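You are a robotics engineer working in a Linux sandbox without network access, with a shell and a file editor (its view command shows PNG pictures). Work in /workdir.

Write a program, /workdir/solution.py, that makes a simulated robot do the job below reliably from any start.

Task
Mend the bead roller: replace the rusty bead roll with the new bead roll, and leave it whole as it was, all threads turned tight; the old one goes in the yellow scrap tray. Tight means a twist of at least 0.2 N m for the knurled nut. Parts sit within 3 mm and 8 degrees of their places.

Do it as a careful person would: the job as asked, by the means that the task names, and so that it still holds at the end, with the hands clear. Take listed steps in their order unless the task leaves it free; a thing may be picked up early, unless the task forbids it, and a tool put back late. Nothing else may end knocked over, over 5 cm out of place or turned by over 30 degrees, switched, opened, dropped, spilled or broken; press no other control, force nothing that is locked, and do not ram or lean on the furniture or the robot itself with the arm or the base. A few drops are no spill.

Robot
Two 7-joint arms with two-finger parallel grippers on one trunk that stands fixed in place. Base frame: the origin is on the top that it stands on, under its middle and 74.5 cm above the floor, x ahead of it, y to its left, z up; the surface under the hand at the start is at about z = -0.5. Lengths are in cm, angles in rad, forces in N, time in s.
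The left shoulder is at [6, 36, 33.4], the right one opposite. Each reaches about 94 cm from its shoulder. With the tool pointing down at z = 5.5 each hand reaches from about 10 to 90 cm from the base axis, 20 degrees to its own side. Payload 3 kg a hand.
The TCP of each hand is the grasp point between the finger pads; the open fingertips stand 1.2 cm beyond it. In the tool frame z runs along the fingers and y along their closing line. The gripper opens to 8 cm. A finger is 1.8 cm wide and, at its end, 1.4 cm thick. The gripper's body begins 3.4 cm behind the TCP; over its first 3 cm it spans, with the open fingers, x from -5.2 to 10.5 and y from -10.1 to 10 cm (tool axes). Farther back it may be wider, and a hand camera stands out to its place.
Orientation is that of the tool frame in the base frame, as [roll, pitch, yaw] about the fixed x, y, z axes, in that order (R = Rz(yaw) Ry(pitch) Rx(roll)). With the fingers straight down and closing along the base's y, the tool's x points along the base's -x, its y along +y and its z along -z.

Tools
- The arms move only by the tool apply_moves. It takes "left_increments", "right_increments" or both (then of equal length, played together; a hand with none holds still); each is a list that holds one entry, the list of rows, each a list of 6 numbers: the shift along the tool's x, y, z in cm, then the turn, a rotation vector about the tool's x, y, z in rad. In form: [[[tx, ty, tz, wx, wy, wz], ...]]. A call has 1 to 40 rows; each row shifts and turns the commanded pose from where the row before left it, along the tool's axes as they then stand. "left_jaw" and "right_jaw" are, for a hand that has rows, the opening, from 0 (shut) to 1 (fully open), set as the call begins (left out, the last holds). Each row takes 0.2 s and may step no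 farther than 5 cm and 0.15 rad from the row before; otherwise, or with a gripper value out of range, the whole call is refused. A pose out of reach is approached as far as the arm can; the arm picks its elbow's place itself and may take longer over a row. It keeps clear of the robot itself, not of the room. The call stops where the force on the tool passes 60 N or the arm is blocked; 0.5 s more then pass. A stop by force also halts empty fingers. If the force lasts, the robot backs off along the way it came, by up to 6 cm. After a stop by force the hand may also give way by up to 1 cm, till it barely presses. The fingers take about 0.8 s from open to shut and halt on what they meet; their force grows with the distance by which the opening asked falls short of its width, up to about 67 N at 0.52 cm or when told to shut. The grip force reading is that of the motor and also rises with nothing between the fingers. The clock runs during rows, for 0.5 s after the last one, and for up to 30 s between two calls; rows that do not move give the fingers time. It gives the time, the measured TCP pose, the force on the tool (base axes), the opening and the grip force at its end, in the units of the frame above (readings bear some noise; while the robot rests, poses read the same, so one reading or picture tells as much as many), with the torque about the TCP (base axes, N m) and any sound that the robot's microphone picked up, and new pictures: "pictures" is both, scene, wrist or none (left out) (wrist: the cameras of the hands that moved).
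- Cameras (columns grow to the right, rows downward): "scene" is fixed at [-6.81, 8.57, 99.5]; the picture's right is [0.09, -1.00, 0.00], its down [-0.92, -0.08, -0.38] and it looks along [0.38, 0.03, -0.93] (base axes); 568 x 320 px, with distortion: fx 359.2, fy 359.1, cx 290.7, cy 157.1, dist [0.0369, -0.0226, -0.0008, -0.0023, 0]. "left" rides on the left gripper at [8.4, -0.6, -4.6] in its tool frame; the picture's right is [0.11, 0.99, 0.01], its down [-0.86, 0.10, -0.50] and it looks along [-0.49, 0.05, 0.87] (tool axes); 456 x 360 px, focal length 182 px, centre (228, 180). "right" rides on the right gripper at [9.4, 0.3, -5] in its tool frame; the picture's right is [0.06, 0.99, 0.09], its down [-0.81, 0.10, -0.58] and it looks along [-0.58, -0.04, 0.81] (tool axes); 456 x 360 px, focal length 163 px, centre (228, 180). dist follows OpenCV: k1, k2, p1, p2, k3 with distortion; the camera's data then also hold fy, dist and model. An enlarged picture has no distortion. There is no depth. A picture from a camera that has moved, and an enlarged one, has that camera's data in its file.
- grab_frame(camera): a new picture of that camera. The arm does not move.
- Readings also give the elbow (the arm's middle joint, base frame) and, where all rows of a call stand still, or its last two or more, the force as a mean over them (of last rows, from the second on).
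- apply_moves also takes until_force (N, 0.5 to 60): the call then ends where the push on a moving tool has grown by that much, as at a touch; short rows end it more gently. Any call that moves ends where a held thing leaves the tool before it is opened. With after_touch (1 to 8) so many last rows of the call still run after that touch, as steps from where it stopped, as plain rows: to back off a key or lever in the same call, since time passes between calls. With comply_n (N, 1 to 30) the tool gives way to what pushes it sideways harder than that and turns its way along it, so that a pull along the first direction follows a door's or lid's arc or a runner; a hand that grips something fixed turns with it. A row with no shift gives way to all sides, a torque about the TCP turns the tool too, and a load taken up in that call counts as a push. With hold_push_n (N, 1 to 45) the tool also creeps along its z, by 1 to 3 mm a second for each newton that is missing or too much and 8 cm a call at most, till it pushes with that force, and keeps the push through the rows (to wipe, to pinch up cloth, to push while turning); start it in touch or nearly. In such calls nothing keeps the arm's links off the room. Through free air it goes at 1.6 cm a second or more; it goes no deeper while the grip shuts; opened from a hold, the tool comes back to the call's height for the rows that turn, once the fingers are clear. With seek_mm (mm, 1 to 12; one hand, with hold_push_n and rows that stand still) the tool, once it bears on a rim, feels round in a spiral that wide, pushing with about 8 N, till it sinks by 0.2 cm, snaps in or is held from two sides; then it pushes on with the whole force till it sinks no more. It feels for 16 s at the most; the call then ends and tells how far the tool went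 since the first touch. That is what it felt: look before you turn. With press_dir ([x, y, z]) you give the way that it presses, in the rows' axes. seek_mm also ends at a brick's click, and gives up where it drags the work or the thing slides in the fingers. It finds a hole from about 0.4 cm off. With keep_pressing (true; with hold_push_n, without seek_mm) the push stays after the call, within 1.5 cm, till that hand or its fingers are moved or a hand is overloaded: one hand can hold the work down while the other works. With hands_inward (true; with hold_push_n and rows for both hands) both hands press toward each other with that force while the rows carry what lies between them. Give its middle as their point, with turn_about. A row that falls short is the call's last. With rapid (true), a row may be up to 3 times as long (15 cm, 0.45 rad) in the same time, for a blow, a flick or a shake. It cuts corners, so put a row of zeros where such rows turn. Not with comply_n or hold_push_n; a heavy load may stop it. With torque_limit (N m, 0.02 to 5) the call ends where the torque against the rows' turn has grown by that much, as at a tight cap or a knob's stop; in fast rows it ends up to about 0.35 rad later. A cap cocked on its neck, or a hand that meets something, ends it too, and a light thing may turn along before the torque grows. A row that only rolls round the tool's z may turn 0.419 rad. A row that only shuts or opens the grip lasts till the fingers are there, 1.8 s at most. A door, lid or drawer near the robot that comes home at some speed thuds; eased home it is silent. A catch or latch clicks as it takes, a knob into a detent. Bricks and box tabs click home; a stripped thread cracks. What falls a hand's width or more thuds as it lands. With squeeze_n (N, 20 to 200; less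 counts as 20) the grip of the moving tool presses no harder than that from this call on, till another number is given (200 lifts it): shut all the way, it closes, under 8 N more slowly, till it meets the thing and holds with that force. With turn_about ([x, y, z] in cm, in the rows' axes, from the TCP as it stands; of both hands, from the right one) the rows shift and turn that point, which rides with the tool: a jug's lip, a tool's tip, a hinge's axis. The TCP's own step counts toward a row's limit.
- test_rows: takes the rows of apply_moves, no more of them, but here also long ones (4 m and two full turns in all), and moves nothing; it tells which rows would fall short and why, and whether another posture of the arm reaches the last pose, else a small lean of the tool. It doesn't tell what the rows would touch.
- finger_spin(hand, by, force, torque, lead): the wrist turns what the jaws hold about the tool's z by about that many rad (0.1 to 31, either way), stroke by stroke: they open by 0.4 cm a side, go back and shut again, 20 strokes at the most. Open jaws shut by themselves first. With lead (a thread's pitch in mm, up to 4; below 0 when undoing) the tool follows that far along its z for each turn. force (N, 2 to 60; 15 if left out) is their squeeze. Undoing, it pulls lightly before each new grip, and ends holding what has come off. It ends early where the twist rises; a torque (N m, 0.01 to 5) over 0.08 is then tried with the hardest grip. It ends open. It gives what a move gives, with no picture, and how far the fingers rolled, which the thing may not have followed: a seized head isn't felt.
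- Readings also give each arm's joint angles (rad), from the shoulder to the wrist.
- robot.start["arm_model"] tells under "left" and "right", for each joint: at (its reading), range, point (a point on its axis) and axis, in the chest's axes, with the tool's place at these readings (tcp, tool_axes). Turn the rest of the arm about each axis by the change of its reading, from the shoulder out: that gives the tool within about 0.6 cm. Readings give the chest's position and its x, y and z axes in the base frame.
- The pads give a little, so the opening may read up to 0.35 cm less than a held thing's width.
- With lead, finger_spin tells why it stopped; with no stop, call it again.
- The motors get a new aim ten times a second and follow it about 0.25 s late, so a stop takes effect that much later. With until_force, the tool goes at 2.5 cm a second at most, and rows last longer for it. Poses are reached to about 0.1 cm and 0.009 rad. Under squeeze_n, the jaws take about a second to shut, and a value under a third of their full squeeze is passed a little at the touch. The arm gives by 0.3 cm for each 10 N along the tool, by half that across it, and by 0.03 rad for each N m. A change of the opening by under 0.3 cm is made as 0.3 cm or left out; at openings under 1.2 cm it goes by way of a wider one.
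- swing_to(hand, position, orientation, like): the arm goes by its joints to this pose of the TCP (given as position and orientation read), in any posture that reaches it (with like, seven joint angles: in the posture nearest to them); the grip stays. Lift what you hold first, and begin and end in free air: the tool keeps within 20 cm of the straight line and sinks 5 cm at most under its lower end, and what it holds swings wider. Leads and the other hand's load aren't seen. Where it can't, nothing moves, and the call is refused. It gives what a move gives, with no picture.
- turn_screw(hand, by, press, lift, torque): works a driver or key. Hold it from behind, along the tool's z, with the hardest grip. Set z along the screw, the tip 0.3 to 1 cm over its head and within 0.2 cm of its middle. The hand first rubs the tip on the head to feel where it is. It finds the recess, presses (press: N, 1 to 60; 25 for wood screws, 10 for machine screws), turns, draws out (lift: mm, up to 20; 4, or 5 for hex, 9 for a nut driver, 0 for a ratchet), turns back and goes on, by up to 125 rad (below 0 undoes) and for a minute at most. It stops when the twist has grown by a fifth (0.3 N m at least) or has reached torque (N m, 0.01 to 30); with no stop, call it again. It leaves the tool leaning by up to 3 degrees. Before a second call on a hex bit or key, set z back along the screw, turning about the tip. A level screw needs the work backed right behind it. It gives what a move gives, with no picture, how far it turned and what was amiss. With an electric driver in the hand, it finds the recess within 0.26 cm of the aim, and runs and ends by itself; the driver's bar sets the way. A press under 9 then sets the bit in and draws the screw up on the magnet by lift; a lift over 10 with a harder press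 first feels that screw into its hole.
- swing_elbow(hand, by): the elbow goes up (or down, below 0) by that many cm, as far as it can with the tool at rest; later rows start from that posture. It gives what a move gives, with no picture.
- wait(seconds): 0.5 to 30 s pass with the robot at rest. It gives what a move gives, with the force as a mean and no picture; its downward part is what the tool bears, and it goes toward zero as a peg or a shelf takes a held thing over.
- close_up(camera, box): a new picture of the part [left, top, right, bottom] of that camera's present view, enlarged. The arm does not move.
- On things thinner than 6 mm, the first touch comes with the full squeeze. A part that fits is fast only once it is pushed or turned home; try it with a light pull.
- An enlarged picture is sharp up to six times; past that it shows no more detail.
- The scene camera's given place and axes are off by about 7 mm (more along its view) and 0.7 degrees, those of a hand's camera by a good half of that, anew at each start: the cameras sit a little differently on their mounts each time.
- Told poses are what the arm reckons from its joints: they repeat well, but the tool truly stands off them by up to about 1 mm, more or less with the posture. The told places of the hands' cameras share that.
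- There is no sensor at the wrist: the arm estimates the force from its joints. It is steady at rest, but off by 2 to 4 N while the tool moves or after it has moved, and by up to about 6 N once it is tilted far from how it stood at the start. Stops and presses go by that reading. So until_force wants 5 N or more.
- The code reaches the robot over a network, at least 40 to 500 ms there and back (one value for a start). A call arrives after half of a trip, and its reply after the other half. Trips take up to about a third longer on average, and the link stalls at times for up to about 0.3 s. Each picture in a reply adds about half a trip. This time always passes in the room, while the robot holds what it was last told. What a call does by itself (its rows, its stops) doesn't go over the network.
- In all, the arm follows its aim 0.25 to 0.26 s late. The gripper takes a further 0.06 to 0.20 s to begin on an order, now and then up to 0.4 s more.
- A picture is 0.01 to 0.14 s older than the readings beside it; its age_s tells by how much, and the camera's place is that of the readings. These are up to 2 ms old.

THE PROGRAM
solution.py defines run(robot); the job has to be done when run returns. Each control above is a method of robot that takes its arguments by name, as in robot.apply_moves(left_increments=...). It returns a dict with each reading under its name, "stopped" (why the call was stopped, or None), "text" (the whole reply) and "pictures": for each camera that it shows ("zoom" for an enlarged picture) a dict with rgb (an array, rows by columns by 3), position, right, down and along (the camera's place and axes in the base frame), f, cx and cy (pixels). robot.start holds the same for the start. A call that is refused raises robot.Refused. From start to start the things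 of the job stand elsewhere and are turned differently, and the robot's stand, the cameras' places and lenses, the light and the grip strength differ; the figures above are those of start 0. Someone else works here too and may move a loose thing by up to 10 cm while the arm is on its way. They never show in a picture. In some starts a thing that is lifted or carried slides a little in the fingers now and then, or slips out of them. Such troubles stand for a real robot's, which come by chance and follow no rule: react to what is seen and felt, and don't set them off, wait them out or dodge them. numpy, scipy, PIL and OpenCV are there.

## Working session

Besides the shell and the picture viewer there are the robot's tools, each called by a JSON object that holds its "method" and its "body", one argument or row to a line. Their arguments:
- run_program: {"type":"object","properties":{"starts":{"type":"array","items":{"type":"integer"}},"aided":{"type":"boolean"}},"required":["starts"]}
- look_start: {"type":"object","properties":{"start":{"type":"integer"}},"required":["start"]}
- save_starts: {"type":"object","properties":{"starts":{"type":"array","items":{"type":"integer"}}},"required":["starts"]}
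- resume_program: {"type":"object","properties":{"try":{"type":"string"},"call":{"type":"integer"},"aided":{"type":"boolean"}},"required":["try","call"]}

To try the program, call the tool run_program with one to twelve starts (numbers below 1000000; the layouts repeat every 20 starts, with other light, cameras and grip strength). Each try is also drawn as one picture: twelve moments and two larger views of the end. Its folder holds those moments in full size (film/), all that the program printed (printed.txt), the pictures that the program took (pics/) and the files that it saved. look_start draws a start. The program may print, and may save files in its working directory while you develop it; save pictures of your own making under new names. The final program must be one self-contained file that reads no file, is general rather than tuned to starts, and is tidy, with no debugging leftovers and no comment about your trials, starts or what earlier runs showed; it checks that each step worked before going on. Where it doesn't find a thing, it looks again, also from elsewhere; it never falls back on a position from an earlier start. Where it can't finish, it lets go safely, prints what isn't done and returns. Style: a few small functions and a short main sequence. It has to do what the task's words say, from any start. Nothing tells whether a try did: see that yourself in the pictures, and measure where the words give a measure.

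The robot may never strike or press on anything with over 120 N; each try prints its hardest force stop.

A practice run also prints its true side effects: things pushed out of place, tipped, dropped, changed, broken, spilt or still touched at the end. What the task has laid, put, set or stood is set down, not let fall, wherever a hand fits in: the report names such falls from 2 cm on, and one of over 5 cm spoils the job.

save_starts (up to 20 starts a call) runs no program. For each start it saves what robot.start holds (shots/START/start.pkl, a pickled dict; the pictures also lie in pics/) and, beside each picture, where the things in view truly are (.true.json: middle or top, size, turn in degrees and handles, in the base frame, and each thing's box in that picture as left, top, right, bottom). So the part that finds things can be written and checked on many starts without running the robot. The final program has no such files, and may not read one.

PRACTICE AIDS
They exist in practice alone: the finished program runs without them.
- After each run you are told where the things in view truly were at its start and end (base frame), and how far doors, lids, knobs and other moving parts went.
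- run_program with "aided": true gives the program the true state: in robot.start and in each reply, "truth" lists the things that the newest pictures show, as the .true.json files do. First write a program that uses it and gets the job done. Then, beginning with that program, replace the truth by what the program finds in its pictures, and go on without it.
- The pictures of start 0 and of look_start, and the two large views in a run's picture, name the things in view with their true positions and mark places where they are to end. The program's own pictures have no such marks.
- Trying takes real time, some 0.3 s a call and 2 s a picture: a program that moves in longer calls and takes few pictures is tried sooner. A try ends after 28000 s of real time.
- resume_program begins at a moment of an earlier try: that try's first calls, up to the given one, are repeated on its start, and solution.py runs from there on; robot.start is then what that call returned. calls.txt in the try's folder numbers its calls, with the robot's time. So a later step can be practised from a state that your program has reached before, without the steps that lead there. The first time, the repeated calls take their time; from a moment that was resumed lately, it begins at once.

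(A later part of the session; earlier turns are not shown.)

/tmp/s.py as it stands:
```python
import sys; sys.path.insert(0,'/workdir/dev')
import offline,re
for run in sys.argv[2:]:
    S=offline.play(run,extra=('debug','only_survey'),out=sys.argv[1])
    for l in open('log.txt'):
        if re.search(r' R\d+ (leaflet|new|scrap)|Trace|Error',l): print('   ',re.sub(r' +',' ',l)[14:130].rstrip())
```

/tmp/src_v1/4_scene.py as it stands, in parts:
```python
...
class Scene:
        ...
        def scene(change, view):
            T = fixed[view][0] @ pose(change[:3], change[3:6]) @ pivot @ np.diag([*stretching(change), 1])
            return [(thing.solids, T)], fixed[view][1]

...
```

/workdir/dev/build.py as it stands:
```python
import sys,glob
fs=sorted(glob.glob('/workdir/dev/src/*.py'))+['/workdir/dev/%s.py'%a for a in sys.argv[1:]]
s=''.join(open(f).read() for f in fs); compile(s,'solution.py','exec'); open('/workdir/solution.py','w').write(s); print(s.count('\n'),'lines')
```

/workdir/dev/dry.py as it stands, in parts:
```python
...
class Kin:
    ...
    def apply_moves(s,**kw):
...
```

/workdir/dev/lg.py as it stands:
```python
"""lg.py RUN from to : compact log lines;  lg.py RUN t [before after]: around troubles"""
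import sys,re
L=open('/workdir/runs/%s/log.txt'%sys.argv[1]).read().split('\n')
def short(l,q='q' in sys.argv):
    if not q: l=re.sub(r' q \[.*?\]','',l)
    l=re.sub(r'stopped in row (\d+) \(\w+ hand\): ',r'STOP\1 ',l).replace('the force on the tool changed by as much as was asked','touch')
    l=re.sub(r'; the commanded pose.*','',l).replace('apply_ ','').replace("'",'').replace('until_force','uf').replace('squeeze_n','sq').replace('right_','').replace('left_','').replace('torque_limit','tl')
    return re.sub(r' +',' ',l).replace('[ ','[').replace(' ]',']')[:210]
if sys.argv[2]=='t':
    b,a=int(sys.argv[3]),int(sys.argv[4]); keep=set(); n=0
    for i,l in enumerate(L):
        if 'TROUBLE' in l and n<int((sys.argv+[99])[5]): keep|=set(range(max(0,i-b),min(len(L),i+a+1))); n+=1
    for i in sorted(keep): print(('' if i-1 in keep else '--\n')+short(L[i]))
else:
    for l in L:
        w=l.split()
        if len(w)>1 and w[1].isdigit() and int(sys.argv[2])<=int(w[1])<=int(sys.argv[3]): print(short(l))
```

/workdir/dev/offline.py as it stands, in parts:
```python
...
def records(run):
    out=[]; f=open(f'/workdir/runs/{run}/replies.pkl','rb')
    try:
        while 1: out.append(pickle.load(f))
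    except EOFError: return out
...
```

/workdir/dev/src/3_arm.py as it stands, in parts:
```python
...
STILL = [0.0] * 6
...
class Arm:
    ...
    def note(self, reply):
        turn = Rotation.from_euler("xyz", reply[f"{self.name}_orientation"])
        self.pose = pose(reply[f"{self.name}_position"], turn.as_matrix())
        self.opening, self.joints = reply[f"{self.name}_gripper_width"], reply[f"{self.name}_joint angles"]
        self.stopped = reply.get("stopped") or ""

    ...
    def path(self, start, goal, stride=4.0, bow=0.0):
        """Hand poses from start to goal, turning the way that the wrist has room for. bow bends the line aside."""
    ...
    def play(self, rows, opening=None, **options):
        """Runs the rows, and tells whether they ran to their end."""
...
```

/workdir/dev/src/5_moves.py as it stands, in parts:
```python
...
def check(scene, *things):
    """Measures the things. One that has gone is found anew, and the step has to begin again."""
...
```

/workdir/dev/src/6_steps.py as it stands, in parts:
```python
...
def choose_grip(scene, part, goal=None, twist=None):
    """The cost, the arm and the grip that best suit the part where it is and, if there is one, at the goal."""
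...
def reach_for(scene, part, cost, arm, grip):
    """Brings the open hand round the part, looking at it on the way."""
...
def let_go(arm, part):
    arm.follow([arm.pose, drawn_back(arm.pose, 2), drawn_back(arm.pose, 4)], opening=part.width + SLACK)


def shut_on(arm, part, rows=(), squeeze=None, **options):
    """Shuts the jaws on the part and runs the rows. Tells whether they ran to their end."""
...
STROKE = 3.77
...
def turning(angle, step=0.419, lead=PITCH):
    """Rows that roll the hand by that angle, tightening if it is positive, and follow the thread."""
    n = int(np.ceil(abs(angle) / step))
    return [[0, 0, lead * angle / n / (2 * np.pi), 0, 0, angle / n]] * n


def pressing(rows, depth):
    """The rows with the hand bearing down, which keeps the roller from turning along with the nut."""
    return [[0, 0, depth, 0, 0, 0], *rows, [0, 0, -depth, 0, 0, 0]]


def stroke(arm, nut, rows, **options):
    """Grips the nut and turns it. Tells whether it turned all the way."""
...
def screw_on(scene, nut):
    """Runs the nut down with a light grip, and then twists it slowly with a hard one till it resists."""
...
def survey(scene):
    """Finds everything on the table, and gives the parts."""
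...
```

{"method": "run_program", "body": {
  "starts": [4,7,8,9],
  "aided": true
}}

```text
start 4: the program ran to its end; ended at 787 s after 399 calls; force stops 0; side effects: none; picture: runs/024_start4/film.png
truly, at the start (base frame, cm): bead roller frame middle [27.5, 10.3, 5.3], turned -90.0 degrees; new bead roll middle [28.1, 37.6, 2.9], turned -138.0 degrees; bridge bar middle [27.5, 10.3, 9.5], turned -90.0 degrees; bearing keeper middle [27.5, 15.2, 7.9], turned -90.0 degrees; bearing keeper middle [27.6, 5.5, 7.9], turned -90.0 degrees; knurled nut middle [27.5, 18.1, 10.8], turned -39.0 degrees; knurled nut middle [27.6, 2.6, 10.7], turned 41.0 degrees; rusty bead roll middle [27.5, 10.3, 6.1], turned -90.0 degrees; yellow scrap tray top [27.6, -16.2, 0.3], turned -70.0 degrees; bead roller leaflet middle [52.9, 17.2, 13.2], turned -91.0 degrees
truly, at the end (base frame, cm): bead roller frame middle [27.7, 10.6, 5.3], turned -91.0 degrees; new bead roll middle [27.7, 10.6, 6.1], turned 89.0 degrees; bridge bar middle [27.7, 10.7, 9.5], turned -91.0 degrees; bearing keeper middle [27.7, 15.5, 7.9], turned -91.0 degrees; bearing keeper middle [27.6, 5.8, 7.9], turned -91.0 degrees; knurled nut middle [27.8, 18.4, 10.6], turned -53.0 degrees; knurled nut middle [27.5, 2.9, 10.6], turned 156.0 degrees; rusty bead roll middle [28.2, -16.2, 2.1], turned -103.0 degrees; yellow scrap tray top [27.6, -16.2, 0.3], turned -70.0 degrees; roll rest middle [30.5, 38.2, 1.7], turned -109.0 degrees
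The bead roller is mended.
clock 787 calls 399 pics 139 real 1047 cpu 52

start 7: the program ran to its end; ended at 822 s after 430 calls; force stops 0; side effects: none; picture: runs/024_start7/film.png
truly, at the start (base frame, cm): bead roller frame middle [26.4, 15.1, 5.2], turned -75.0 degrees; new bead roll middle [25.9, 40.6, 2.8], turned -161.0 degrees; bridge bar middle [26.4, 15.1, 9.3], turned -75.0 degrees; bearing keeper middle [25.1, 19.7, 7.7], turned -75.0 degrees; bearing keeper middle [27.6, 10.5, 7.7], turned -75.0 degrees; knurled nut middle [24.4, 22.4, 10.4], turned 170.0 degrees; knurled nut middle [28.3, 7.8, 10.5], turned 177.0 degrees; rusty bead roll middle [26.4, 15.1, 5.9], turned -75.0 degrees; bead roller leaflet middle [49.1, 11.8, 13.2], turned -96.0 degrees; roll rest middle [25.3, 42.3, 1.6], turned -89.0 degrees
truly, at the end (base frame, cm): bead roller frame middle [26.3, 15.0, 5.2], turned -75.0 degrees; new bead roll middle [26.3, 15.0, 5.9], turned 105.0 degrees; bridge bar middle [26.3, 15.1, 9.3], turned -75.0 degrees; bearing keeper middle [25.0, 19.6, 7.7], turned -75.0 degrees; bearing keeper middle [27.5, 10.5, 7.7], turned -75.0 degrees; knurled nut middle [24.3, 22.3, 10.3], turned 76.0 degrees; knurled nut middle [28.2, 7.7, 10.3], turned 0.0 degrees; rusty bead roll middle [21.7, -16.2, 2.0], turned -62.0 degrees; yellow scrap tray top [22.7, -15.8, 0.3], turned -74.0 degrees; roll rest middle [25.3, 42.3, 1.6], turned -89.0 degrees; shop rag middle [55.3, 86.2, 17.0], its own corners [[51.1, 93.3, 16.1], [58.2, 93.7, 16.2], [67.3, 83.5, 18.8], [49.9, 74.7, 16.4]], 53% lying open; orange t-shirt middle [20.2, 81.1, 4.0], its own corners (two of the hem, then the upper outer ends) [[9.3, 82.3, 0.7], [22.0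, 82.1, 0.0], [9.5, 71.8, 1.0], [13.2, 88.7, 0.0]], the middle of its top edge [31.8, 77.8, 0.4], 13% lying open
Trying again: the bridge bar slipped out of the fingers.
Trying again: the keeper slipped out of the fingers.
The bead roller is mended.
clock 822 calls 430 pics 166 real 1088 cpu 112

start 8: the program ran to its end; ended at 781 s after 405 calls; force stops 0; side effects: none; picture: runs/024_start8/film.png
truly, at the start (base frame, cm): bead roller frame middle [23.2, 11.6, 5.0], turned -159.0 degrees; new bead roll middle [25.7, 43.4, 2.6], turned -156.0 degrees; bridge bar middle [23.2, 11.6, 9.2], turned -159.0 degrees; knurled nut middle [30.4, 14.4, 10.5], turned -30.0 degrees; knurled nut middle [15.9, 8.8, 10.5], turned 3.0 degrees; yellow scrap tray top [31.7, -12.9, 0.1], turned -89.0 degrees; bead roller leaflet middle [52.9, 8.8, 13.0], turned -85.0 degrees
truly, at the end (base frame, cm): bead roller frame middle [23.4, 12.2, 5.0], turned -161.0 degrees; new bead roll middle [23.4, 12.2, 5.8], turned 19.0 degrees; bridge bar middle [23.4, 12.2, 9.2], turned -161.0 degrees; bearing keeper middle [28.0, 13.8, 7.6], turned -161.0 degrees; bearing keeper middle [18.9, 10.6, 7.6], turned -161.0 degrees; knurled nut middle [30.7, 14.7, 10.3], turned 117.0 degrees; knurled nut middle [16.1, 9.7, 10.3], turned 153.0 degrees; rusty bead roll middle [31.5, -12.9, 1.8], turned 180.0 degrees; yellow scrap tray top [31.7, -12.9, 0.1], turned -89.0 degrees; roll rest middle [22.9, 44.3, 1.4], turned -84.0 degrees
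Trying again: the knurled nut slipped out of the fingers.
Trying again: the new roll slipped out of the fingers.
The bead roller is mended.
clock 781 calls 405 pics 151 real 1019 cpu 89

start 9: the program ran to its end; ended at 688 s after 358 calls; force stops 0; side effects: none; picture: runs/024_start9/film.png
truly, at the start (base frame, cm): bead roller frame middle [37.5, 18.6, 5.2], turned -76.0 degrees; new bead roll middle [32.0, 41.4, 2.7], turned 21.0 degrees; bridge bar middle [37.5, 18.6, 9.5], turned -76.0 degrees; bearing keeper middle [36.3, 23.4, 7.8], turned -76.0 degrees; bearing keeper middle [38.8, 13.8, 7.8], turned -76.0 degrees; knurled nut middle [35.6, 26.3, 10.6], turned -76.0 degrees; knurled nut middle [39.5, 10.9, 10.6], turned 177.0 degrees; rusty bead roll middle [37.5, 18.6, 5.9], turned -76.0 degrees; roll rest middle [32.0, 41.4, 1.5], turned -123.0 degrees; bead roller leaflet middle [59.2, 10.1, 13.0], turned -91.0 degrees
truly, at the end (base frame, cm): bead roller frame middle [37.5, 18.6, 5.2], turned -76.0 degrees; new bead roll middle [37.6, 18.6, 5.9], turned -76.0 degrees; bridge bar middle [37.5, 18.6, 9.5], turned -76.0 degrees; bearing keeper middle [36.3, 23.4, 7.8], turned -76.0 degrees; bearing keeper middle [38.7, 13.8, 7.8], turned -76.0 degrees; knurled nut middle [35.5, 26.3, 10.6], turned 49.0 degrees; knurled nut middle [39.5, 10.9, 10.6], turned 53.0 degrees; rusty bead roll middle [30.0, -19.2, 1.9], turned -91.0 degrees; yellow scrap tray top [29.2, -20.1, 0.1], turned -90.0 degrees; roll rest middle [32.0, 41.4, 1.5], turned -123.0 degrees
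The bead roller is mended.
clock 688 calls 358 pics 123 real 964 cpu 35
```

```bash
cd /workdir && cat > dev/frame.py <<'EOF'
"""when does the frame truly move?"""
import sys; sys.path.insert(0,'/workdir/dev')
import offline, numpy as np
for run in sys.argv[1:]:
    last=None; n=0; out=[]
    for k,kw,r in offline.records(run):
        if k!='start' and 'refused' not in r: n+=1
        for t in r.get('truth') or []:
            if t['name']=='bead roller frame' and 'centre' in t and r.get('pictures'):
                v=np.array([*t['centre'][:2],t['yaw']/10])
                if last is not None and abs(v-last).max()>0.12: out.append('%d-%d %s'%(m,n,((v-last)*(1,1,10)).round(2)))
                last=v; m=n
    print(run,*out)
EOF
python3 dev/frame.py 024_start{4,7,8,9}; python3 dev/lg.py 024_start8 335 372
```

```text
024_start4 368-397 [0.2 0.2 0. ]
024_start7
024_start8 326-350 [ 0.1  0.2 -1. ] 379-403 [ 0.1  0.4 -1. ]
024_start9
 607.9 335 . r 11 {jaw: 0.5} [16.01 8.92 11.45] F [0.3 1.4 -0.2] Mz 0.13 w 4.03 
 611.7 336 . r 12 {sq: 20, tl: 0.3, jaw: 0.0} [16.03 8.91 11.4] F [1. 0.8 -1.2] Mz 0.05 w 2.83 
 614.7 337 . r 11 {jaw: 0.5} [15.99 8.92 11.36] F [-0.7 1.4 0.] Mz 0.2 w 4.03 
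 618.4 338 . r 12 {sq: 20, tl: 0.3, jaw: 0.0} [15.99 8.9 11.27] F [0.4 1.4 0.5] Mz 0.09 w 2.83 
 621.6 339 . r 12 {jaw: 0.5} [15.99 8.88 11.26] F [-0.3 1.3 0.] Mz 0.16 w 4.03 
 625.4 340 . r 12 {sq: 20, tl: 0.3, jaw: 0.0} [16.03 8.93 11.2] F [1.3 2. -0.6] Mz 0.08 w 2.83 
 628.4 341 . r 11 {jaw: 0.5} [15.99 8.93 11.25] F [0.6 1.2 -0.5] Mz 0.12 w 4.03 
 632.1 342 . r 12 {sq: 20, tl: 0.3, jaw: 0.0} [16.01 8.93 11.17] F [-0.6 0.9 -0.5] Mz 0.06 w 2.83 
 635.1 343 . r 11 {jaw: 0.5} [16.02 8.88 11.14] F [0.2 1.7 0.2] Mz 0.07 w 4.03 
 638.5 344 . r 12 {sq: 20, tl: 0.3, jaw: 0.0} [16.03 8.96 11.] F [-0.1 2.8 -1.1] Mz 0.07 w 2.83 STOP10 the torque grew by the amount asked
 646.5 345 . r 23 {sq: 200, tl: 0.5, jaw: 0.0} [16.04 8.98 10.99] F [1.2 4.1 0.] Mz 0.38 w 2.75 
 649.7 346 . r 10 {jaw: 0.5} [16. 8.94 11.21] F [0. 1.2 -0.4] Mz 0.13 w 4.05 
 651.7 347 . r 12 {sq: 20, tl: 0.3, jaw: 0.0} [15.99 8.96 11.16] F [0.5 -0.1 1.] Mz -0.07 w 2.78 STOP4 the torque grew by the amount asked
 653.5 348 . r 23 {sq: 200, tl: 0.5, jaw: 0.0} [16.01 9.11 11.18] F [-0.1 1.7 0.2] Mz 0.36 w 2.71 STOP6 the torque grew by the amount asked
 654.9 349 . r 3 {jaw: 0.5} [15.99 9.09 15.15] F [-0.3 1.3 -0.3] Mz -0.03 w 4.01 
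 654.9 350 m100 bead roller OK - sc [0.91 0.77] d [0.08 0.15 0.] [0.0, 0.0, -0.025] ERR [0. -0. 0.04] yaw 0 tilt 0/0 0.1s
 654.9 351 m101 knurled nut OK bead sc [0.86 1.] d [-0.01 0. 0.04] [0.0, -0.0, -0.003] ERR [0.04 0.08 0.03] yaw 46 tilt 0/0 0.0s
 654.9 351 grip 0.0 right [33.02 30.07 1.26] in part [0. 0. 1.55] lean 0.01 twist -0.14 strain 0.01 clear 0.33 0.0s
 654.9 351 > screw_on knurled nut
 654.9 351 > start_thread knurled nut
 654.9 351 grip 0.0 right [33.02 30.07 1.26] in part [0. 0. 1.55] lean 0.01 twist -0.14 strain 0.01 clear 0.33 0.0s
 654.9 351 > reach_for knurled nut right
 659.6 352 . r 17 {jaw: 0.5} [32.93 30.02 8.26] F [-1.3 1. -1.] Mz 0.09 w 4.01 
 659.6 354 m102 knurled nut OK - sc [0.88 1.] d [-0.03 -0.04 0.01] [0.0, -0.0, 0.006] ERR [0.1 0.03 0.] yaw -44 tilt 0/1 0.1s
 662.1 355 . r 4 {uf: 9} [32.98 29.94 4.31] F [-0.2 2.3 -0.5] Mz 0.25 w 4.01 
 662.1 357 m103 knurled nut OK - sc [0.89 1.] d [0.01 -0.05 0.02] [0.0, 0.011, 0.011] ERR [0.11 -0.01 0.03] yaw -43 tilt 0/0 0.1s
 664.7 358 . r 8 {uf: 9} [33.05 30.01 1.24] F [0.9 0.4 -0.4] Mz 0.19 w 4.01 
 666.0 359 . r 1 {sq: 30, jaw: 0.0} [33.06 30.02 1.26] F [1. 0.5 -0.3] Mz 0.19 w 2.83 
 666.0 359 > lift right knurled nut
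 667.2 360 . r 3 {uf: 15} [33.02 30. 2.55] F [0.8 0.1 -0.9] Mz -0.1 w 2.82 
 667.2 360 > guide_in right knurled nut
 672.2 361 . r 20 [30.64 14.49 15.34] F [0.5 1.6 -0.5] Mz 0.19 w 2.82 
 672.2 362 m104 bead roller OK - sc [0.92 0.9] d [0.05 -0.02 -0.] [0.0, 0.0, -0.001] ERR [0.06 -0.02 0.04] yaw 0 tilt 0/0 0.1s
 672.2 363 m105 knurled nut OK right sc [0.85 1.] d [0.03 -0.01 0.02] [0.001, -0.003, -0.0] ERR [0.04 0.03 -0.02] yaw -43 tilt 1/0 0.0s
 674.2 364 . r 5 {uf: 9} [30.6 14.39 13.21] F [0.5 0.6 0.1] Mz 0.24 w 2.82 
 674.2 365 m106 bead roller OK - sc [0.95 0.84] d [0.01 0.01 -0.01] [0.0, 0.0, 0.001] ERR [0.06 -0.01 0.03] yaw 0 tilt 0/0 0.1s
 674.2 366 m107 knurled nut OK right sc [0.86 1.] d [0.04 -0. -0.02] [-0.002, 0.002, -0.0] ERR [0.14 0.06 0.05] yaw -43 tilt 1/0 0.0s
 675.5 367 . r 2 {uf: 9} [30.6 14.37 12.31] F [0. 1.1 -0.2] Mz 0.25 w 2.82 
 675.5 368 m108 bead roller OK - sc [0.94 0.83] d [-0.01 -0.02 -0.01] [0.0, 0.0, 0.002] ERR [0.06 -0.03 0.02] yaw 0 tilt 0/0 0.1s
 675.5 368 > lower right
 677.3 369 . r 9 {uf: 6} [30.55 14.34 11.87] F [0.3 0.5 0.2] Mz 0.23 w 2.82 STOP5 touch
 677.3 369 = lower 0.015
 677.3 369 = guide_in 1.0
 679.6 370 . r 9 [30.6 14.44 11.81] F [-2.1 -2.7 0.2] Mz 0.27 w 2.82 
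 679.6 370 > holds_fast right
 680.6 371 . r 1 [30.6 14.46 11.81] F [0.9 3. -8.4] Mz 0.27 w 2.82 
 681.4 372 . r 1 [30.6 14.46 11.81] F [-0.6 -0.3 -1.2] Mz 0.24 w 2.82 
 681.4 372 = holds_fast 1.0
```

```bash
cd /workdir && for s in 4 7 8 9; do echo "== $s"; python3 dev/lg.py 024_start$s 0 999 q | grep -B1 -A2 "tl: 0.5" | grep -v '^--' | sed -E 's/q \[.* (\S+)\]/q7 \1/; s/the torque grew by the amount asked//; s/ERR.*//' | cut -c1-130; done; python3 - <<'EOF'
import sys; sys.path.insert(0,'/workdir/dev')
import offline
R=offline.records('024_start8'); print(R[348][2]['text'])
EOF
```

```text
== 4
 635.5 336 . r 12 {sq: 20, tl: 0.3, jaw: 0.0} [27.37 18.03 11.28] F [3.5 2.7 -1.5] Mz 0.08 w 2.79 q7 -2.35 STOP5 
 639.2 337 . r 23 {sq: 200, tl: 0.5, jaw: 0.0} [27.46 18.18 11.26] F [2.2 1.3 -0.9] Mz 0.26 w 2.73 q7 -2.27 STOP10 
 640.7 338 . r 3 {jaw: 0.5} [27.43 18.12 15.27] F [3.4 2.4 -0.7] Mz 0.11 w 4.03 q7 -2.26 
 640.7 339 m099 bead roller OK - sc [0.78 0.74] d [0.04 0.22 0.02] [0.0, 0.0, -0.017] 
 743.8 386 . r 12 {sq: 20, tl: 0.3, jaw: 0.0} [27.42 2.73 11.6] F [0.5 0.3 -0.1] Mz 0.17 w 2.73 q7 -1.73 STOP6 
 749.0 387 . r 23 {sq: 200, tl: 0.5, jaw: 0.0} [27.45 2.74 11.59] F [2.7 5.6 -0.4] Mz 0.15 w 2.7 q7 -1.47 
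 751.1 388 . r 6 {jaw: 0.5} [27.39 2.78 11.59] F [2.1 0.6 0.8] Mz 0.15 w 4.0 q7 -2.87 
 755.5 389 . r 12 {sq: 20, tl: 0.3, jaw: 0.0} [27.45 2.75 11.45] F [1.5 1.7 -0.2] Mz -0.04 w 2.85 q7 0.42 
 762.2 391 . r 12 {sq: 20, tl: 0.3, jaw: 0.0} [27.45 2.75 11.45] F [1.3 2.5 -0.7] Mz 0.23 w 2.85 q7 -1.63 STOP7 
 767.4 392 . r 23 {sq: 200, tl: 0.5, jaw: 0.0} [27.46 2.8 11.43] F [4.6 2.4 0.2] Mz 0.09 w 2.79 q7 -1.35 
 769.7 393 . r 7 {jaw: 0.5} [27.45 2.78 11.44] F [1.3 0. -1.3] Mz 0.06 w 4.0 q7 -2.88 
 774.1 394 . r 12 {sq: 20, tl: 0.3, jaw: 0.0} [27.46 2.7 11.29] F [3.4 1. -1.6] Mz 0.29 w 2.76 q7 -0.48 STOP10 
 780.0 395 . r 23 {sq: 200, tl: 0.5, jaw: 0.0} [27.51 2.86 11.27] F [1. -0.4 -0.4] Mz 0.01 w 2.7 q7 -0.33 STOP16 
 781.8 396 . r 3 {jaw: 0.5} [27.54 2.88 15.22] F [1.4 0.6 -1.4] Mz -0.07 w 4.0 q7 -0.23 
 781.8 397 m112 bead roller OK - sc [0.87 0.78] d [0.17 0.14 -0.01] [0.0, 0.0, -0.01] 
== 7
 670.9 370 . r 12 {sq: 20, tl: 0.3, jaw: 0.0} [28.29 7.68 11.18] F [-1.7 2.8 -0.8] Mz -0.21 w 2.68 q7 1.15 STOP12 
 673.8 371 . r 23 {sq: 200, tl: 0.5, jaw: 0.0} [28.29 7.69 11.17] F [-1.5 5.2 -1.2] Mz -0.08 w 2.66 q7 1.21 STOP8 
 675.2 372 . r 3 {jaw: 0.49} [28.25 7.62 15.14] F [-0.4 1.2 0.3] Mz 0.11 w 3.96 q7 1.16 
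 675.2 373 m102 bead roller OK - sc [0.92 0.76] d [0.01 -0.05 -0.02] [0.0, 0.0, 0.002] 
 795.6 422 . r 12 {sq: 20, tl: 0.3, jaw: 0.0} [24.26 22.42 11.03] F [-1. 0.8 1.] Mz 0.2 w 2.72 q7 -0.89 STOP8 
 803.2 423 . r 23 {sq: 200, tl: 0.5, jaw: 0.0} [24.28 22.45 10.99] F [0.6 6. -1.5] Mz 0.23 w 2.66 q7 -0.62 
 805.7 424 . r 7 {jaw: 0.49} [24.28 22.4 11.25] F [-0.9 1.8 -2.4] Mz -0.08 w 3.96 q7 -2.41 
 807.8 425 . r 12 {sq: 20, tl: 0.3, jaw: 0.0} [24.36 22.4 11.13] F [-0.3 -0.5 -0.2] Mz 0.02 w 2.72 q7 -2.29 STOP4 
 809.4 426 . r 23 {sq: 200, tl: 0.5, jaw: 0.0} [24.37 22.41 11.12] F [-0.2 -0.5 -0.3] Mz -0.11 w 2.66 q7 -2.29 STOP5 
 810.7 427 . r 3 {jaw: 0.49} [24.37 22.38 15.12] F [-0.8 3. -0.4] Mz 0.02 w 3.96 q7 -2.32 
 810.7 428 m115 bead roller OK - sc [0.88 0.75] d [0.01 -0.01 -0.] [0.0, 0.0, 0.001] 
== 8
 638.5 344 . r 12 {sq: 20, tl: 0.3, jaw: 0.0} [16.03 8.96 11.] F [-0.1 2.8 -1.1] Mz 0.07 w 2.83 q7 -0.01 STOP10 
 646.5 345 . r 23 {sq: 200, tl: 0.5, jaw: 0.0} [16.04 8.98 10.99] F [1.2 4.1 0.] Mz 0.38 w 2.75 q7 0.28 
 649.7 346 . r 10 {jaw: 0.5} [16. 8.94 11.21] F [0. 1.2 -0.4] Mz 0.13 w 4.05 q7 -2.6 
 651.7 347 . r 12 {sq: 20, tl: 0.3, jaw: 0.0} [15.99 8.96 11.16] F [0.5 -0.1 1.] Mz -0.07 w 2.78 q7 -2.56 STOP4 
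 653.5 348 . r 23 {sq: 200, tl: 0.5, jaw: 0.0} [16.01 9.11 11.18] F [-0.1 1.7 0.2] Mz 0.36 w 2.71 q7 -2.52 STOP6 
 654.9 349 . r 3 {jaw: 0.5} [15.99 9.09 15.15] F [-0.3 1.3 -0.3] Mz -0.03 w 4.01 q7 -2.58 
 654.9 350 m100 bead roller OK - sc [0.91 0.77] d [0.08 0.15 0.] [0.0, 0.0, -0.025] 
 759.9 397 . r 12 {sq: 20, tl: 0.3, jaw: 0.0} [30.7 14.53 11.02] F [-0.1 0.7 0.8] Mz 0.36 w 2.74 q7 -0.19 STOP10 
 766.3 398 . r 23 {sq: 200, tl: 0.5, jaw: 0.0} [30.79 14.57 11.02] F [1.1 0. 1.3] Mz 0.2 w 2.7 q7 0.08 
 769.0 399 . r 10 {jaw: 0.5} [30.69 14.53 11.13] F [0.2 0.6 -1.1] Mz 0.12 w 4.0 q7 -2.66 
 771.1 400 . r 12 {sq: 20, tl: 0.3, jaw: 0.0} [30.75 14.57 11.13] F [-1.3 2.1 -0.7] Mz -0.07 w 2.84 q7 -2.6 STOP4 
 772.9 401 . r 23 {sq: 200, tl: 0.5, jaw: 0.0} [30.79 14.72 11.11] F [-0.2 1.3 -0.2] Mz 0.33 w 2.79 q7 -2.58 STOP5 
 774.3 402 . r 3 {jaw: 0.5} [30.74 14.66 15.09] F [1.3 0.4 -0.8] Mz 0.06 w 3.99 q7 -2.58 
 774.3 403 m113 bead roller OK - sc [0.91 0.81] d [0.11 0.34 -0.] [0.0, 0.0, -0.02] 
== 9
 552.5 300 . r 12 {sq: 20, tl: 0.3, jaw: 0.0} [39.56 10.81 11.25] F [0.2 -0.4 -1.] Mz 0.32 w 2.85 q7 -1.57 STOP5 
 558.7 301 . r 23 {sq: 200, tl: 0.5, jaw: 0.0} [39.56 10.79 11.25] F [1.4 -2. 1.2] Mz 0.41 w 2.78 q7 -1.43 STOP15 
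 560.1 302 . r 3 {jaw: 0.51} [39.55 10.77 15.24] F [0.3 0. -2.3] Mz 0.07 w 4.1 q7 -1.48 
 560.1 303 m093 bead roller OK - sc [0.92 0.85] d [-0.05 0. -0.01] [0.0, 0.0, -0.0] 
 664.9 350 . r 12 {sq: 20, tl: 0.3, jaw: 0.0} [35.61 26.24 11.26] F [3.8 4.7 -0.5] Mz 0.26 w 2.82 q7 1.15 
 671.0 351 . r 23 {sq: 200, tl: 0.5, jaw: 0.0} [35.61 26.22 11.26] F [4.2 2.7 -2.1] Mz 0.55 w 2.78 q7 1.41 
 674.7 352 . r 12 {jaw: 0.51} [35.5 26.18 11.35] F [1.6 0.5 -1.4] Mz 0.17 w 4.06 q7 -2.29 
 679.3 353 . r 12 {sq: 20, tl: 0.3, jaw: 0.0} [35.5 26.18 11.07] F [1. 0.2 0.2] Mz 0.06 w 2.91 q7 0.55 STOP10 
 681.1 354 . r 23 {sq: 200, tl: 0.5, jaw: 0.0} [35.5 26.18 11.07] F [0.2 -0.9 1.3] Mz 0.09 w 2.88 q7 0.56 STOP5 
 682.5 355 . r 3 {jaw: 0.51} [35.43 26.16 15.09] F [1.8 -1.1 -1.4] Mz 0.32 w 4.06 q7 0.55 
 682.5 356 m106 bead roller OK - sc [0.83 0.84] d [0.04 0.02 0.01] [0.0, 0.0, -0.003] 
clock: 653.5
left_position: [38.01, 56.01, 34.95]
left_orientation: [3.14, -0.302, -3.14]
left_ft_force: [-0.4, 2.1, 3.1]
left_moment: [-0.1, -0.22, 0.15]
left_gripper_width: 4.32
left_grasp_force: 0.1
left_joint angles: [-0.679, -0.375, 0.175, 2.377, -0.089, 1.396, -0.496]
left_elbow: [3.81, 32.4, 65.81]
right_position: [16.01, 9.11, 11.18]
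right_orientation: [-3.141, -0.014, 0.831]
right_ft_force: [-0.1, 1.7, 0.2]
right_moment: [-0.17, 0.2, 0.36]
right_gripper_width: 2.71
right_grasp_force: 46.8
right_joint angles: [1.077, 0.178, 0.258, 2.536, -0.126, 0.424, -2.525]
right_elbow: [10.5, -23.2, 63.11]
right joints allow a turn about the tool's z of: [5.236, -1.745]
chest position: [-0.02, 0.0, 33.4]
chest axes: [[1.0, 0.0, 0.0], [0.0, 1.0, 0.0], [0.0, 0.0, 1.0]]
head pan, tilt: [0.353, 1.159]
stopped in row 6 (right hand): the torque grew by the amount asked; the commanded pose is now the measured one
```

```bash
cd /workdir && cat > dev/torque.py <<'EOF'
def mend(scene, steps):
    nuts = survey(scene)[0]
    for nut, sign in zip(nuts, (-1, 1)):
        cost, arm, grip = choose_grip(scene, nut, twist=-STROKE / 2)
        reach_for(scene, nut, cost, arm, grip)
        stroke(arm, nut, pressing(turning(-STROKE / 3, 0.07), 0.6), squeeze=200)
        let_go(arm, nut)
        screw_on(scene, nut)
        reach_for(scene, nut, *choose_grip(scene, nut, twist=0))
        shut_on(arm, nut, [[0, 0, 0.6, 0, 0, 0]], squeeze=200)
        def read(rows):
            r = arm.robot.apply_moves(**{arm.name + '_increments': [rows]}); arm.note(r)
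            return r[arm.name + '_moment'][2], r[arm.name + '_ft_force'][2]
        m0, f = read([STILL] * 2)
        ms = [read([[0, 0, 0, 0, 0, sign * 0.006]])[0] - m0 for _ in range(14)]
        print('undo' if sign < 0 else 'more', 'press', f, np.array(ms))
        arm.play([[0, 0, -0.6, 0, 0, 0]]); let_go(arm, nut); check(scene, scene.frame)
def withdraw(scene): pass
EOF
python3 dev/build.py debug torque
```

```text
1472 lines
```

{"method": "run_program", "body": {
  "starts": [4,8,12,13,14],
  "aided": true
}}

```text
start 4: the program ran to its end; ended at 226 s after 134 calls; force stops 0; side effects: none; picture: runs/025_start4/film.png
truly, at the start (base frame, cm): bead roller frame middle [27.5, 10.3, 5.3], turned -90.0 degrees; new bead roll middle [28.1, 37.6, 2.9], turned -138.0 degrees; bridge bar middle [27.5, 10.3, 9.5], turned -90.0 degrees; bearing keeper middle [27.5, 15.2, 7.9], turned -90.0 degrees; bearing keeper middle [27.6, 5.5, 7.9], turned -90.0 degrees; knurled nut middle [27.5, 18.1, 10.8], turned -39.0 degrees; knurled nut middle [27.6, 2.6, 10.7], turned 41.0 degrees; rusty bead roll middle [27.5, 10.3, 6.1], turned -90.0 degrees; yellow scrap tray top [27.6, -16.2, 0.3], turned -70.0 degrees; bead roller leaflet middle [52.9, 17.2, 13.2], turned -91.0 degrees
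truly, at the end (base frame, cm): bead roller frame middle [27.7, 11.0, 5.3], turned -90.0 degrees; new bead roll middle [28.1, 37.6, 2.9], turned -138.0 degrees; bridge bar middle [27.7, 11.0, 9.5], turned -90.0 degrees; bearing keeper middle [27.7, 15.8, 7.9], turned -90.0 degrees; bearing keeper middle [27.8, 6.2, 7.9], turned -90.0 degrees; knurled nut middle [27.7, 18.8, 10.6], turned -106.0 degrees; knurled nut middle [27.8, 3.3, 10.6], turned -102.0 degrees; rusty bead roll middle [27.7, 11.0, 6.1], turned -90.0 degrees; yellow scrap tray top [27.6, -16.2, 0.3], turned -70.0 degrees; roll rest middle [30.5, 38.2, 1.7], turned -109.0 degrees; bead roller leaflet middle [52.9, 17.2, 13.2], turned -91.0 degrees; scrap tray middle [27.6, -16.2, 1.4], turned -70.0 degrees; shop rag middle [51.0, 91.4, 17.0], its own corners [[46.0, 98.0, 16.2], [53.0, 99.2, 16.3], [63.2, 90.1, 18.8], [47.0, 79.3, 16.4]], 53% lying open
undo press 17.6 [-0.12 -0.23 -0.07 -0.04 -0.34 -0.12 -0.24 -0.27 -0.29 -0.22 -0.29 -0.25 -0.23 -0.26]
more press 14.4 [-0.12  0.13  0.04  0.1   0.06  0.12  0.13  0.08 -0.02  0.01  0.   -0.02 -0.21  0.06]
The bead roller is mended.
clock 226 calls 134 pics 46 real 338 cpu 14

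start 8: the program ran to its end; ended at 251 s after 139 calls; force stops 0; side effects: none; picture: runs/025_start8/film.png
truly, at the start (base frame, cm): bead roller frame middle [23.2, 11.6, 5.0], turned -159.0 degrees; new bead roll middle [25.7, 43.4, 2.6], turned -156.0 degrees; bridge bar middle [23.2, 11.6, 9.2], turned -159.0 degrees; knurled nut middle [30.4, 14.4, 10.5], turned -30.0 degrees; knurled nut middle [15.9, 8.8, 10.5], turned 3.0 degrees; yellow scrap tray top [31.7, -12.9, 0.1], turned -89.0 degrees; bead roller leaflet middle [52.9, 8.8, 13.0], turned -85.0 degrees
truly, at the end (base frame, cm): bead roller frame middle [23.6, 12.1, 5.0], turned -161.0 degrees; new bead roll middle [25.7, 43.4, 2.6], turned -156.0 degrees; bridge bar middle [23.6, 12.1, 9.2], turned -162.0 degrees; bearing keeper middle [28.2, 13.6, 7.6], turned -161.0 degrees; bearing keeper middle [19.0, 10.6, 7.6], turned -161.0 degrees; knurled nut middle [30.9, 14.5, 10.3], turned -172.0 degrees; knurled nut middle [16.2, 9.6, 10.3], turned 179.0 degrees; rusty bead roll middle [23.6, 12.0, 5.8], turned -161.0 degrees; scrap tray middle [31.7, -12.9, 1.1], turned -89.0 degrees; bead roller leaflet middle [52.9, 8.8, 13.0], turned -85.0 degrees; roll rest middle [22.9, 44.3, 1.4], turned -84.0 degrees; shop rag middle [42.7, 93.1, 16.8], its own corners [[37.1, 99.2, 15.9], [43.9, 101.0, 16.0], [55.0, 93.0, 18.6], [39.9, 80.7, 16.1]], 53% lying open
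undo press 11.8 [ 0.26  0.17 -0.19  0.14 -0.05 -0.16 -0.08  0.03 -0.02 -0.16 -0.03 -0.09 -0.3  -0.23]
more press 18.2 [0.   0.03 0.42 0.39 0.16 0.27 0.35 0.17 0.52 0.23 0.31 0.36 0.45 0.09]
The bead roller is mended.
clock 251 calls 139 pics 46 real 403 cpu 29

start 12: the program ran to its end; ended at 201 s after 127 calls; force stops 0; side effects: none; picture: runs/025_start12/film.png
truly, at the start (base frame, cm): bead roller frame middle [35.7, -2.0, 5.1], turned -86.0 degrees; new bead roll middle [35.4, 38.4, 2.8], turned -59.0 degrees; bridge bar middle [35.7, -2.0, 9.1], turned -86.0 degrees; bearing keeper middle [35.4, 2.6, 7.6], turned -86.0 degrees; bearing keeper middle [36.0, -6.6, 7.6], turned -86.0 degrees; knurled nut middle [35.2, 5.4, 10.1], turned -86.0 degrees; knurled nut middle [36.2, -9.4, 10.3], turned -56.0 degrees; rusty bead roll middle [35.7, -2.0, 5.8], turned -86.0 degrees; bead roller leaflet middle [61.6, -0.9, 13.2], turned -94.0 degrees; scrap tray middle [33.2, -23.9, 1.5], turned -84.0 degrees
truly, at the end (base frame, cm): bead roller frame middle [35.7, -2.0, 5.1], turned -86.0 degrees; new bead roll middle [35.4, 38.4, 2.8], turned -59.0 degrees; bridge bar middle [35.7, -2.0, 9.1], turned -86.0 degrees; bearing keeper middle [35.4, 2.6, 7.6], turned -86.0 degrees; bearing keeper middle [36.0, -6.6, 7.6], turned -86.0 degrees; knurled nut middle [35.2, 5.4, 10.1], turned -103.0 degrees; rusty bead roll middle [35.8, -2.0, 5.8], turned -86.0 degrees; yellow scrap tray top [33.2, -23.9, 0.4], turned -84.0 degrees; bead roller leaflet middle [61.6, -0.9, 13.2], turned -94.0 degrees; scrap tray middle [33.2, -23.9, 1.5], turned -84.0 degrees; roll rest middle [37.2, 37.5, 1.6], turned -95.0 degrees; orange t-shirt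 middle [28.0, 75.8, 4.1], its own corners (two of the hem, then the upper outer ends) [[17.1, 76.1, 0.7], [29.8, 76.9, 0.1], [18.1, 65.7, 1.0], [20.5, 82.8, 0.1]], the middle of its top edge [39.8, 73.4, 0.5], 13% lying open; shop rag middle [62.7, 83.5, 17.0], its own corners [[58.0, 90.3, 16.2], [65.0, 91.1, 16.3], [74.8, 81.7, 18.8], [58.2, 71.6, 16.4]], 53% lying open
undo press 19.5 [-0.03 -0.2  -0.19 -0.16 -0.45 -0.22 -0.28 -0.33 -0.29 -0.28 -0.23 -0.39 -0.4  -0.24]
more press 15.7 [0.27 0.17 0.2  0.32 0.36 0.32 0.22 0.22 0.3  0.29 0.29 0.19 0.22 0.38]
The bead roller is mended.
clock 200 calls 127 pics 46 real 290 cpu 14

start 13: the program ran to its end; ended at 351 s after 157 calls; force stops 0; side effects: none; picture: runs/025_start13/film.png
truly, at the start (base frame, cm): bead roller frame middle [34.1, 8.2, 4.5], turned -111.0 degrees; new bead roll middle [36.6, 43.3, 2.1], turned 34.0 degrees; bridge bar middle [34.1, 8.2, 8.6], turned -111.0 degrees; bearing keeper middle [35.8, 12.6, 7.0], turned -111.0 degrees; bearing keeper middle [32.5, 3.7, 7.0], turned -111.0 degrees; knurled nut middle [36.8, 15.3, 9.8], turned 151.0 degrees; knurled nut middle [31.5, 1.1, 9.7], turned -117.0 degrees; rusty bead roll middle [34.1, 8.2, 5.2], turned -111.0 degrees; yellow scrap tray top [32.2, -17.9, -0.4], turned -115.0 degrees; bead roller leaflet middle [58.4, 20.9, 12.5], turned -92.0 degrees; roll rest middle [37.6, 43.3, 0.9], turned -94.0 degrees; scrap tray middle [32.2, -17.9, 0.6], turned -115.0 degrees
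truly, at the end (base frame, cm): bead roller frame middle [34.0, 8.5, 4.5], turned -112.0 degrees; new bead roll middle [36.6, 43.3, 2.1], turned 34.0 degrees; bridge bar middle [34.0, 8.5, 8.6], turned -112.0 degrees; bearing keeper middle [35.8, 12.9, 7.0], turned -112.0 degrees; bearing keeper middle [32.2, 4.2, 7.0], turned -112.0 degrees; knurled nut middle [36.8, 15.6, 9.6], turned -136.0 degrees; knurled nut middle [31.1, 1.5, 9.6], turned -132.0 degrees; rusty bead roll middle [33.9, 8.6, 5.2], turned -112.0 degrees; yellow scrap tray top [32.2, -17.9, -0.4], turned -115.0 degrees; bead roller leaflet middle [58.4, 20.9, 12.5], turned -92.0 degrees; roll rest middle [37.6, 43.3, 0.9], turned -94.0 degrees; scrap tray middle [32.2, -17.9, 0.6], turned -115.0 degrees
undo press 17.4 [-0.02 -0.21 -0.18 -0.17 -0.17 -0.17 -0.16 -0.2  -0.18 -0.15 -0.13 -0.07 -0.11 -0.08]
more press 13.8 [0.11 0.14 0.26 0.12 0.17 0.22 0.12 0.16 0.17 0.18 0.13 0.14 0.1  0.17]
The bead roller is mended.
clock 350 calls 157 pics 46 real 570 cpu 15

start 14: the program ran to its end; ended at 216 s after 131 calls; force stops 0; side effects: none; picture: runs/025_start14/film.png
truly, at the start (base frame, cm): bead roller frame middle [28.2, 11.6, 5.3], turned -105.0 degrees; new bead roll middle [27.6, 40.8, 2.9], turned -38.0 degrees; bridge bar middle [28.2, 11.6, 9.6], turned -105.0 degrees; bearing keeper middle [29.5, 16.3, 7.9], turned -105.0 degrees; bearing keeper middle [26.9, 6.9, 7.9], turned -105.0 degrees; knurled nut middle [30.2, 19.2, 10.8], turned -60.0 degrees; knurled nut middle [26.1, 4.1, 10.6], turned -105.0 degrees; rusty bead roll middle [28.2, 11.6, 6.1], turned -105.0 degrees; yellow scrap tray top [35.9, -14.0, 0.3], turned -54.0 degrees; bead roller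 leaflet middle [56.5, 14.6, 13.2], turned -90.0 degrees; roll rest middle [26.3, 42.8, 1.7], turned -92.0 degrees; scrap tray middle [35.9, -14.0, 1.5], turned -54.0 degrees
truly, at the end (base frame, cm): bead roller frame middle [28.2, 11.6, 5.3], turned -105.0 degrees; new bead roll middle [27.6, 40.8, 2.9], turned -38.0 degrees; bridge bar middle [28.2, 11.6, 9.6], turned -105.0 degrees; bearing keeper middle [29.4, 16.3, 7.9], turned -105.0 degrees; bearing keeper middle [26.9, 6.9, 7.9], turned -105.0 degrees; knurled nut middle [30.2, 19.1, 10.6], turned -122.0 degrees; knurled nut middle [26.1, 4.0, 10.6], turned -121.0 degrees; rusty bead roll middle [28.1, 11.6, 6.1], turned -105.0 degrees; yellow scrap tray top [35.9, -14.0, 0.3], turned -54.0 degrees; bead roller leaflet middle [56.5, 14.6, 13.2], turned -90.0 degrees; roll rest middle [26.3, 42.8, 1.7], turned -92.0 degrees; scrap tray middle [35.9, -14.0, 1.5], turned -54.0 degrees; shop rag middle [49.7, 88.3, 17.0], its own corners [[44.3, 94.6, 16.2], [51.2, 96.2, 16.2], [61.9, 87.8, 18.8], [46.5, 76.0, 16.4]], 53% lying open; orange t-shirt middle [16.1, 77.0, 4.0], its own corners (two of the hem, then the upper outer ends) [[5.1, 76.1, 0.7], [17.7, 78.3, 0.1], [7.2, 65.9, 1.0], [7.8, 83.1, 0.0]], the middle of its top edge [28.0, 75.8, 0.5], 13% lying open
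undo press 17.3 [ 0.03 -0.23 -0.19 -0.45 -0.14 -0.19 -0.32 -0.25 -0.26 -0.14 -0.38 -0.12 -0.26 -0.15]
more press 14.7 [ 0.1  -0.21 -0.06  0.41  0.24  0.08  0.07  0.26 -0.09  0.22  0.1   0.27  0.04  0.09]
The bead roller is mended.
clock 216 calls 131 pics 46 real 327 cpu 16
```

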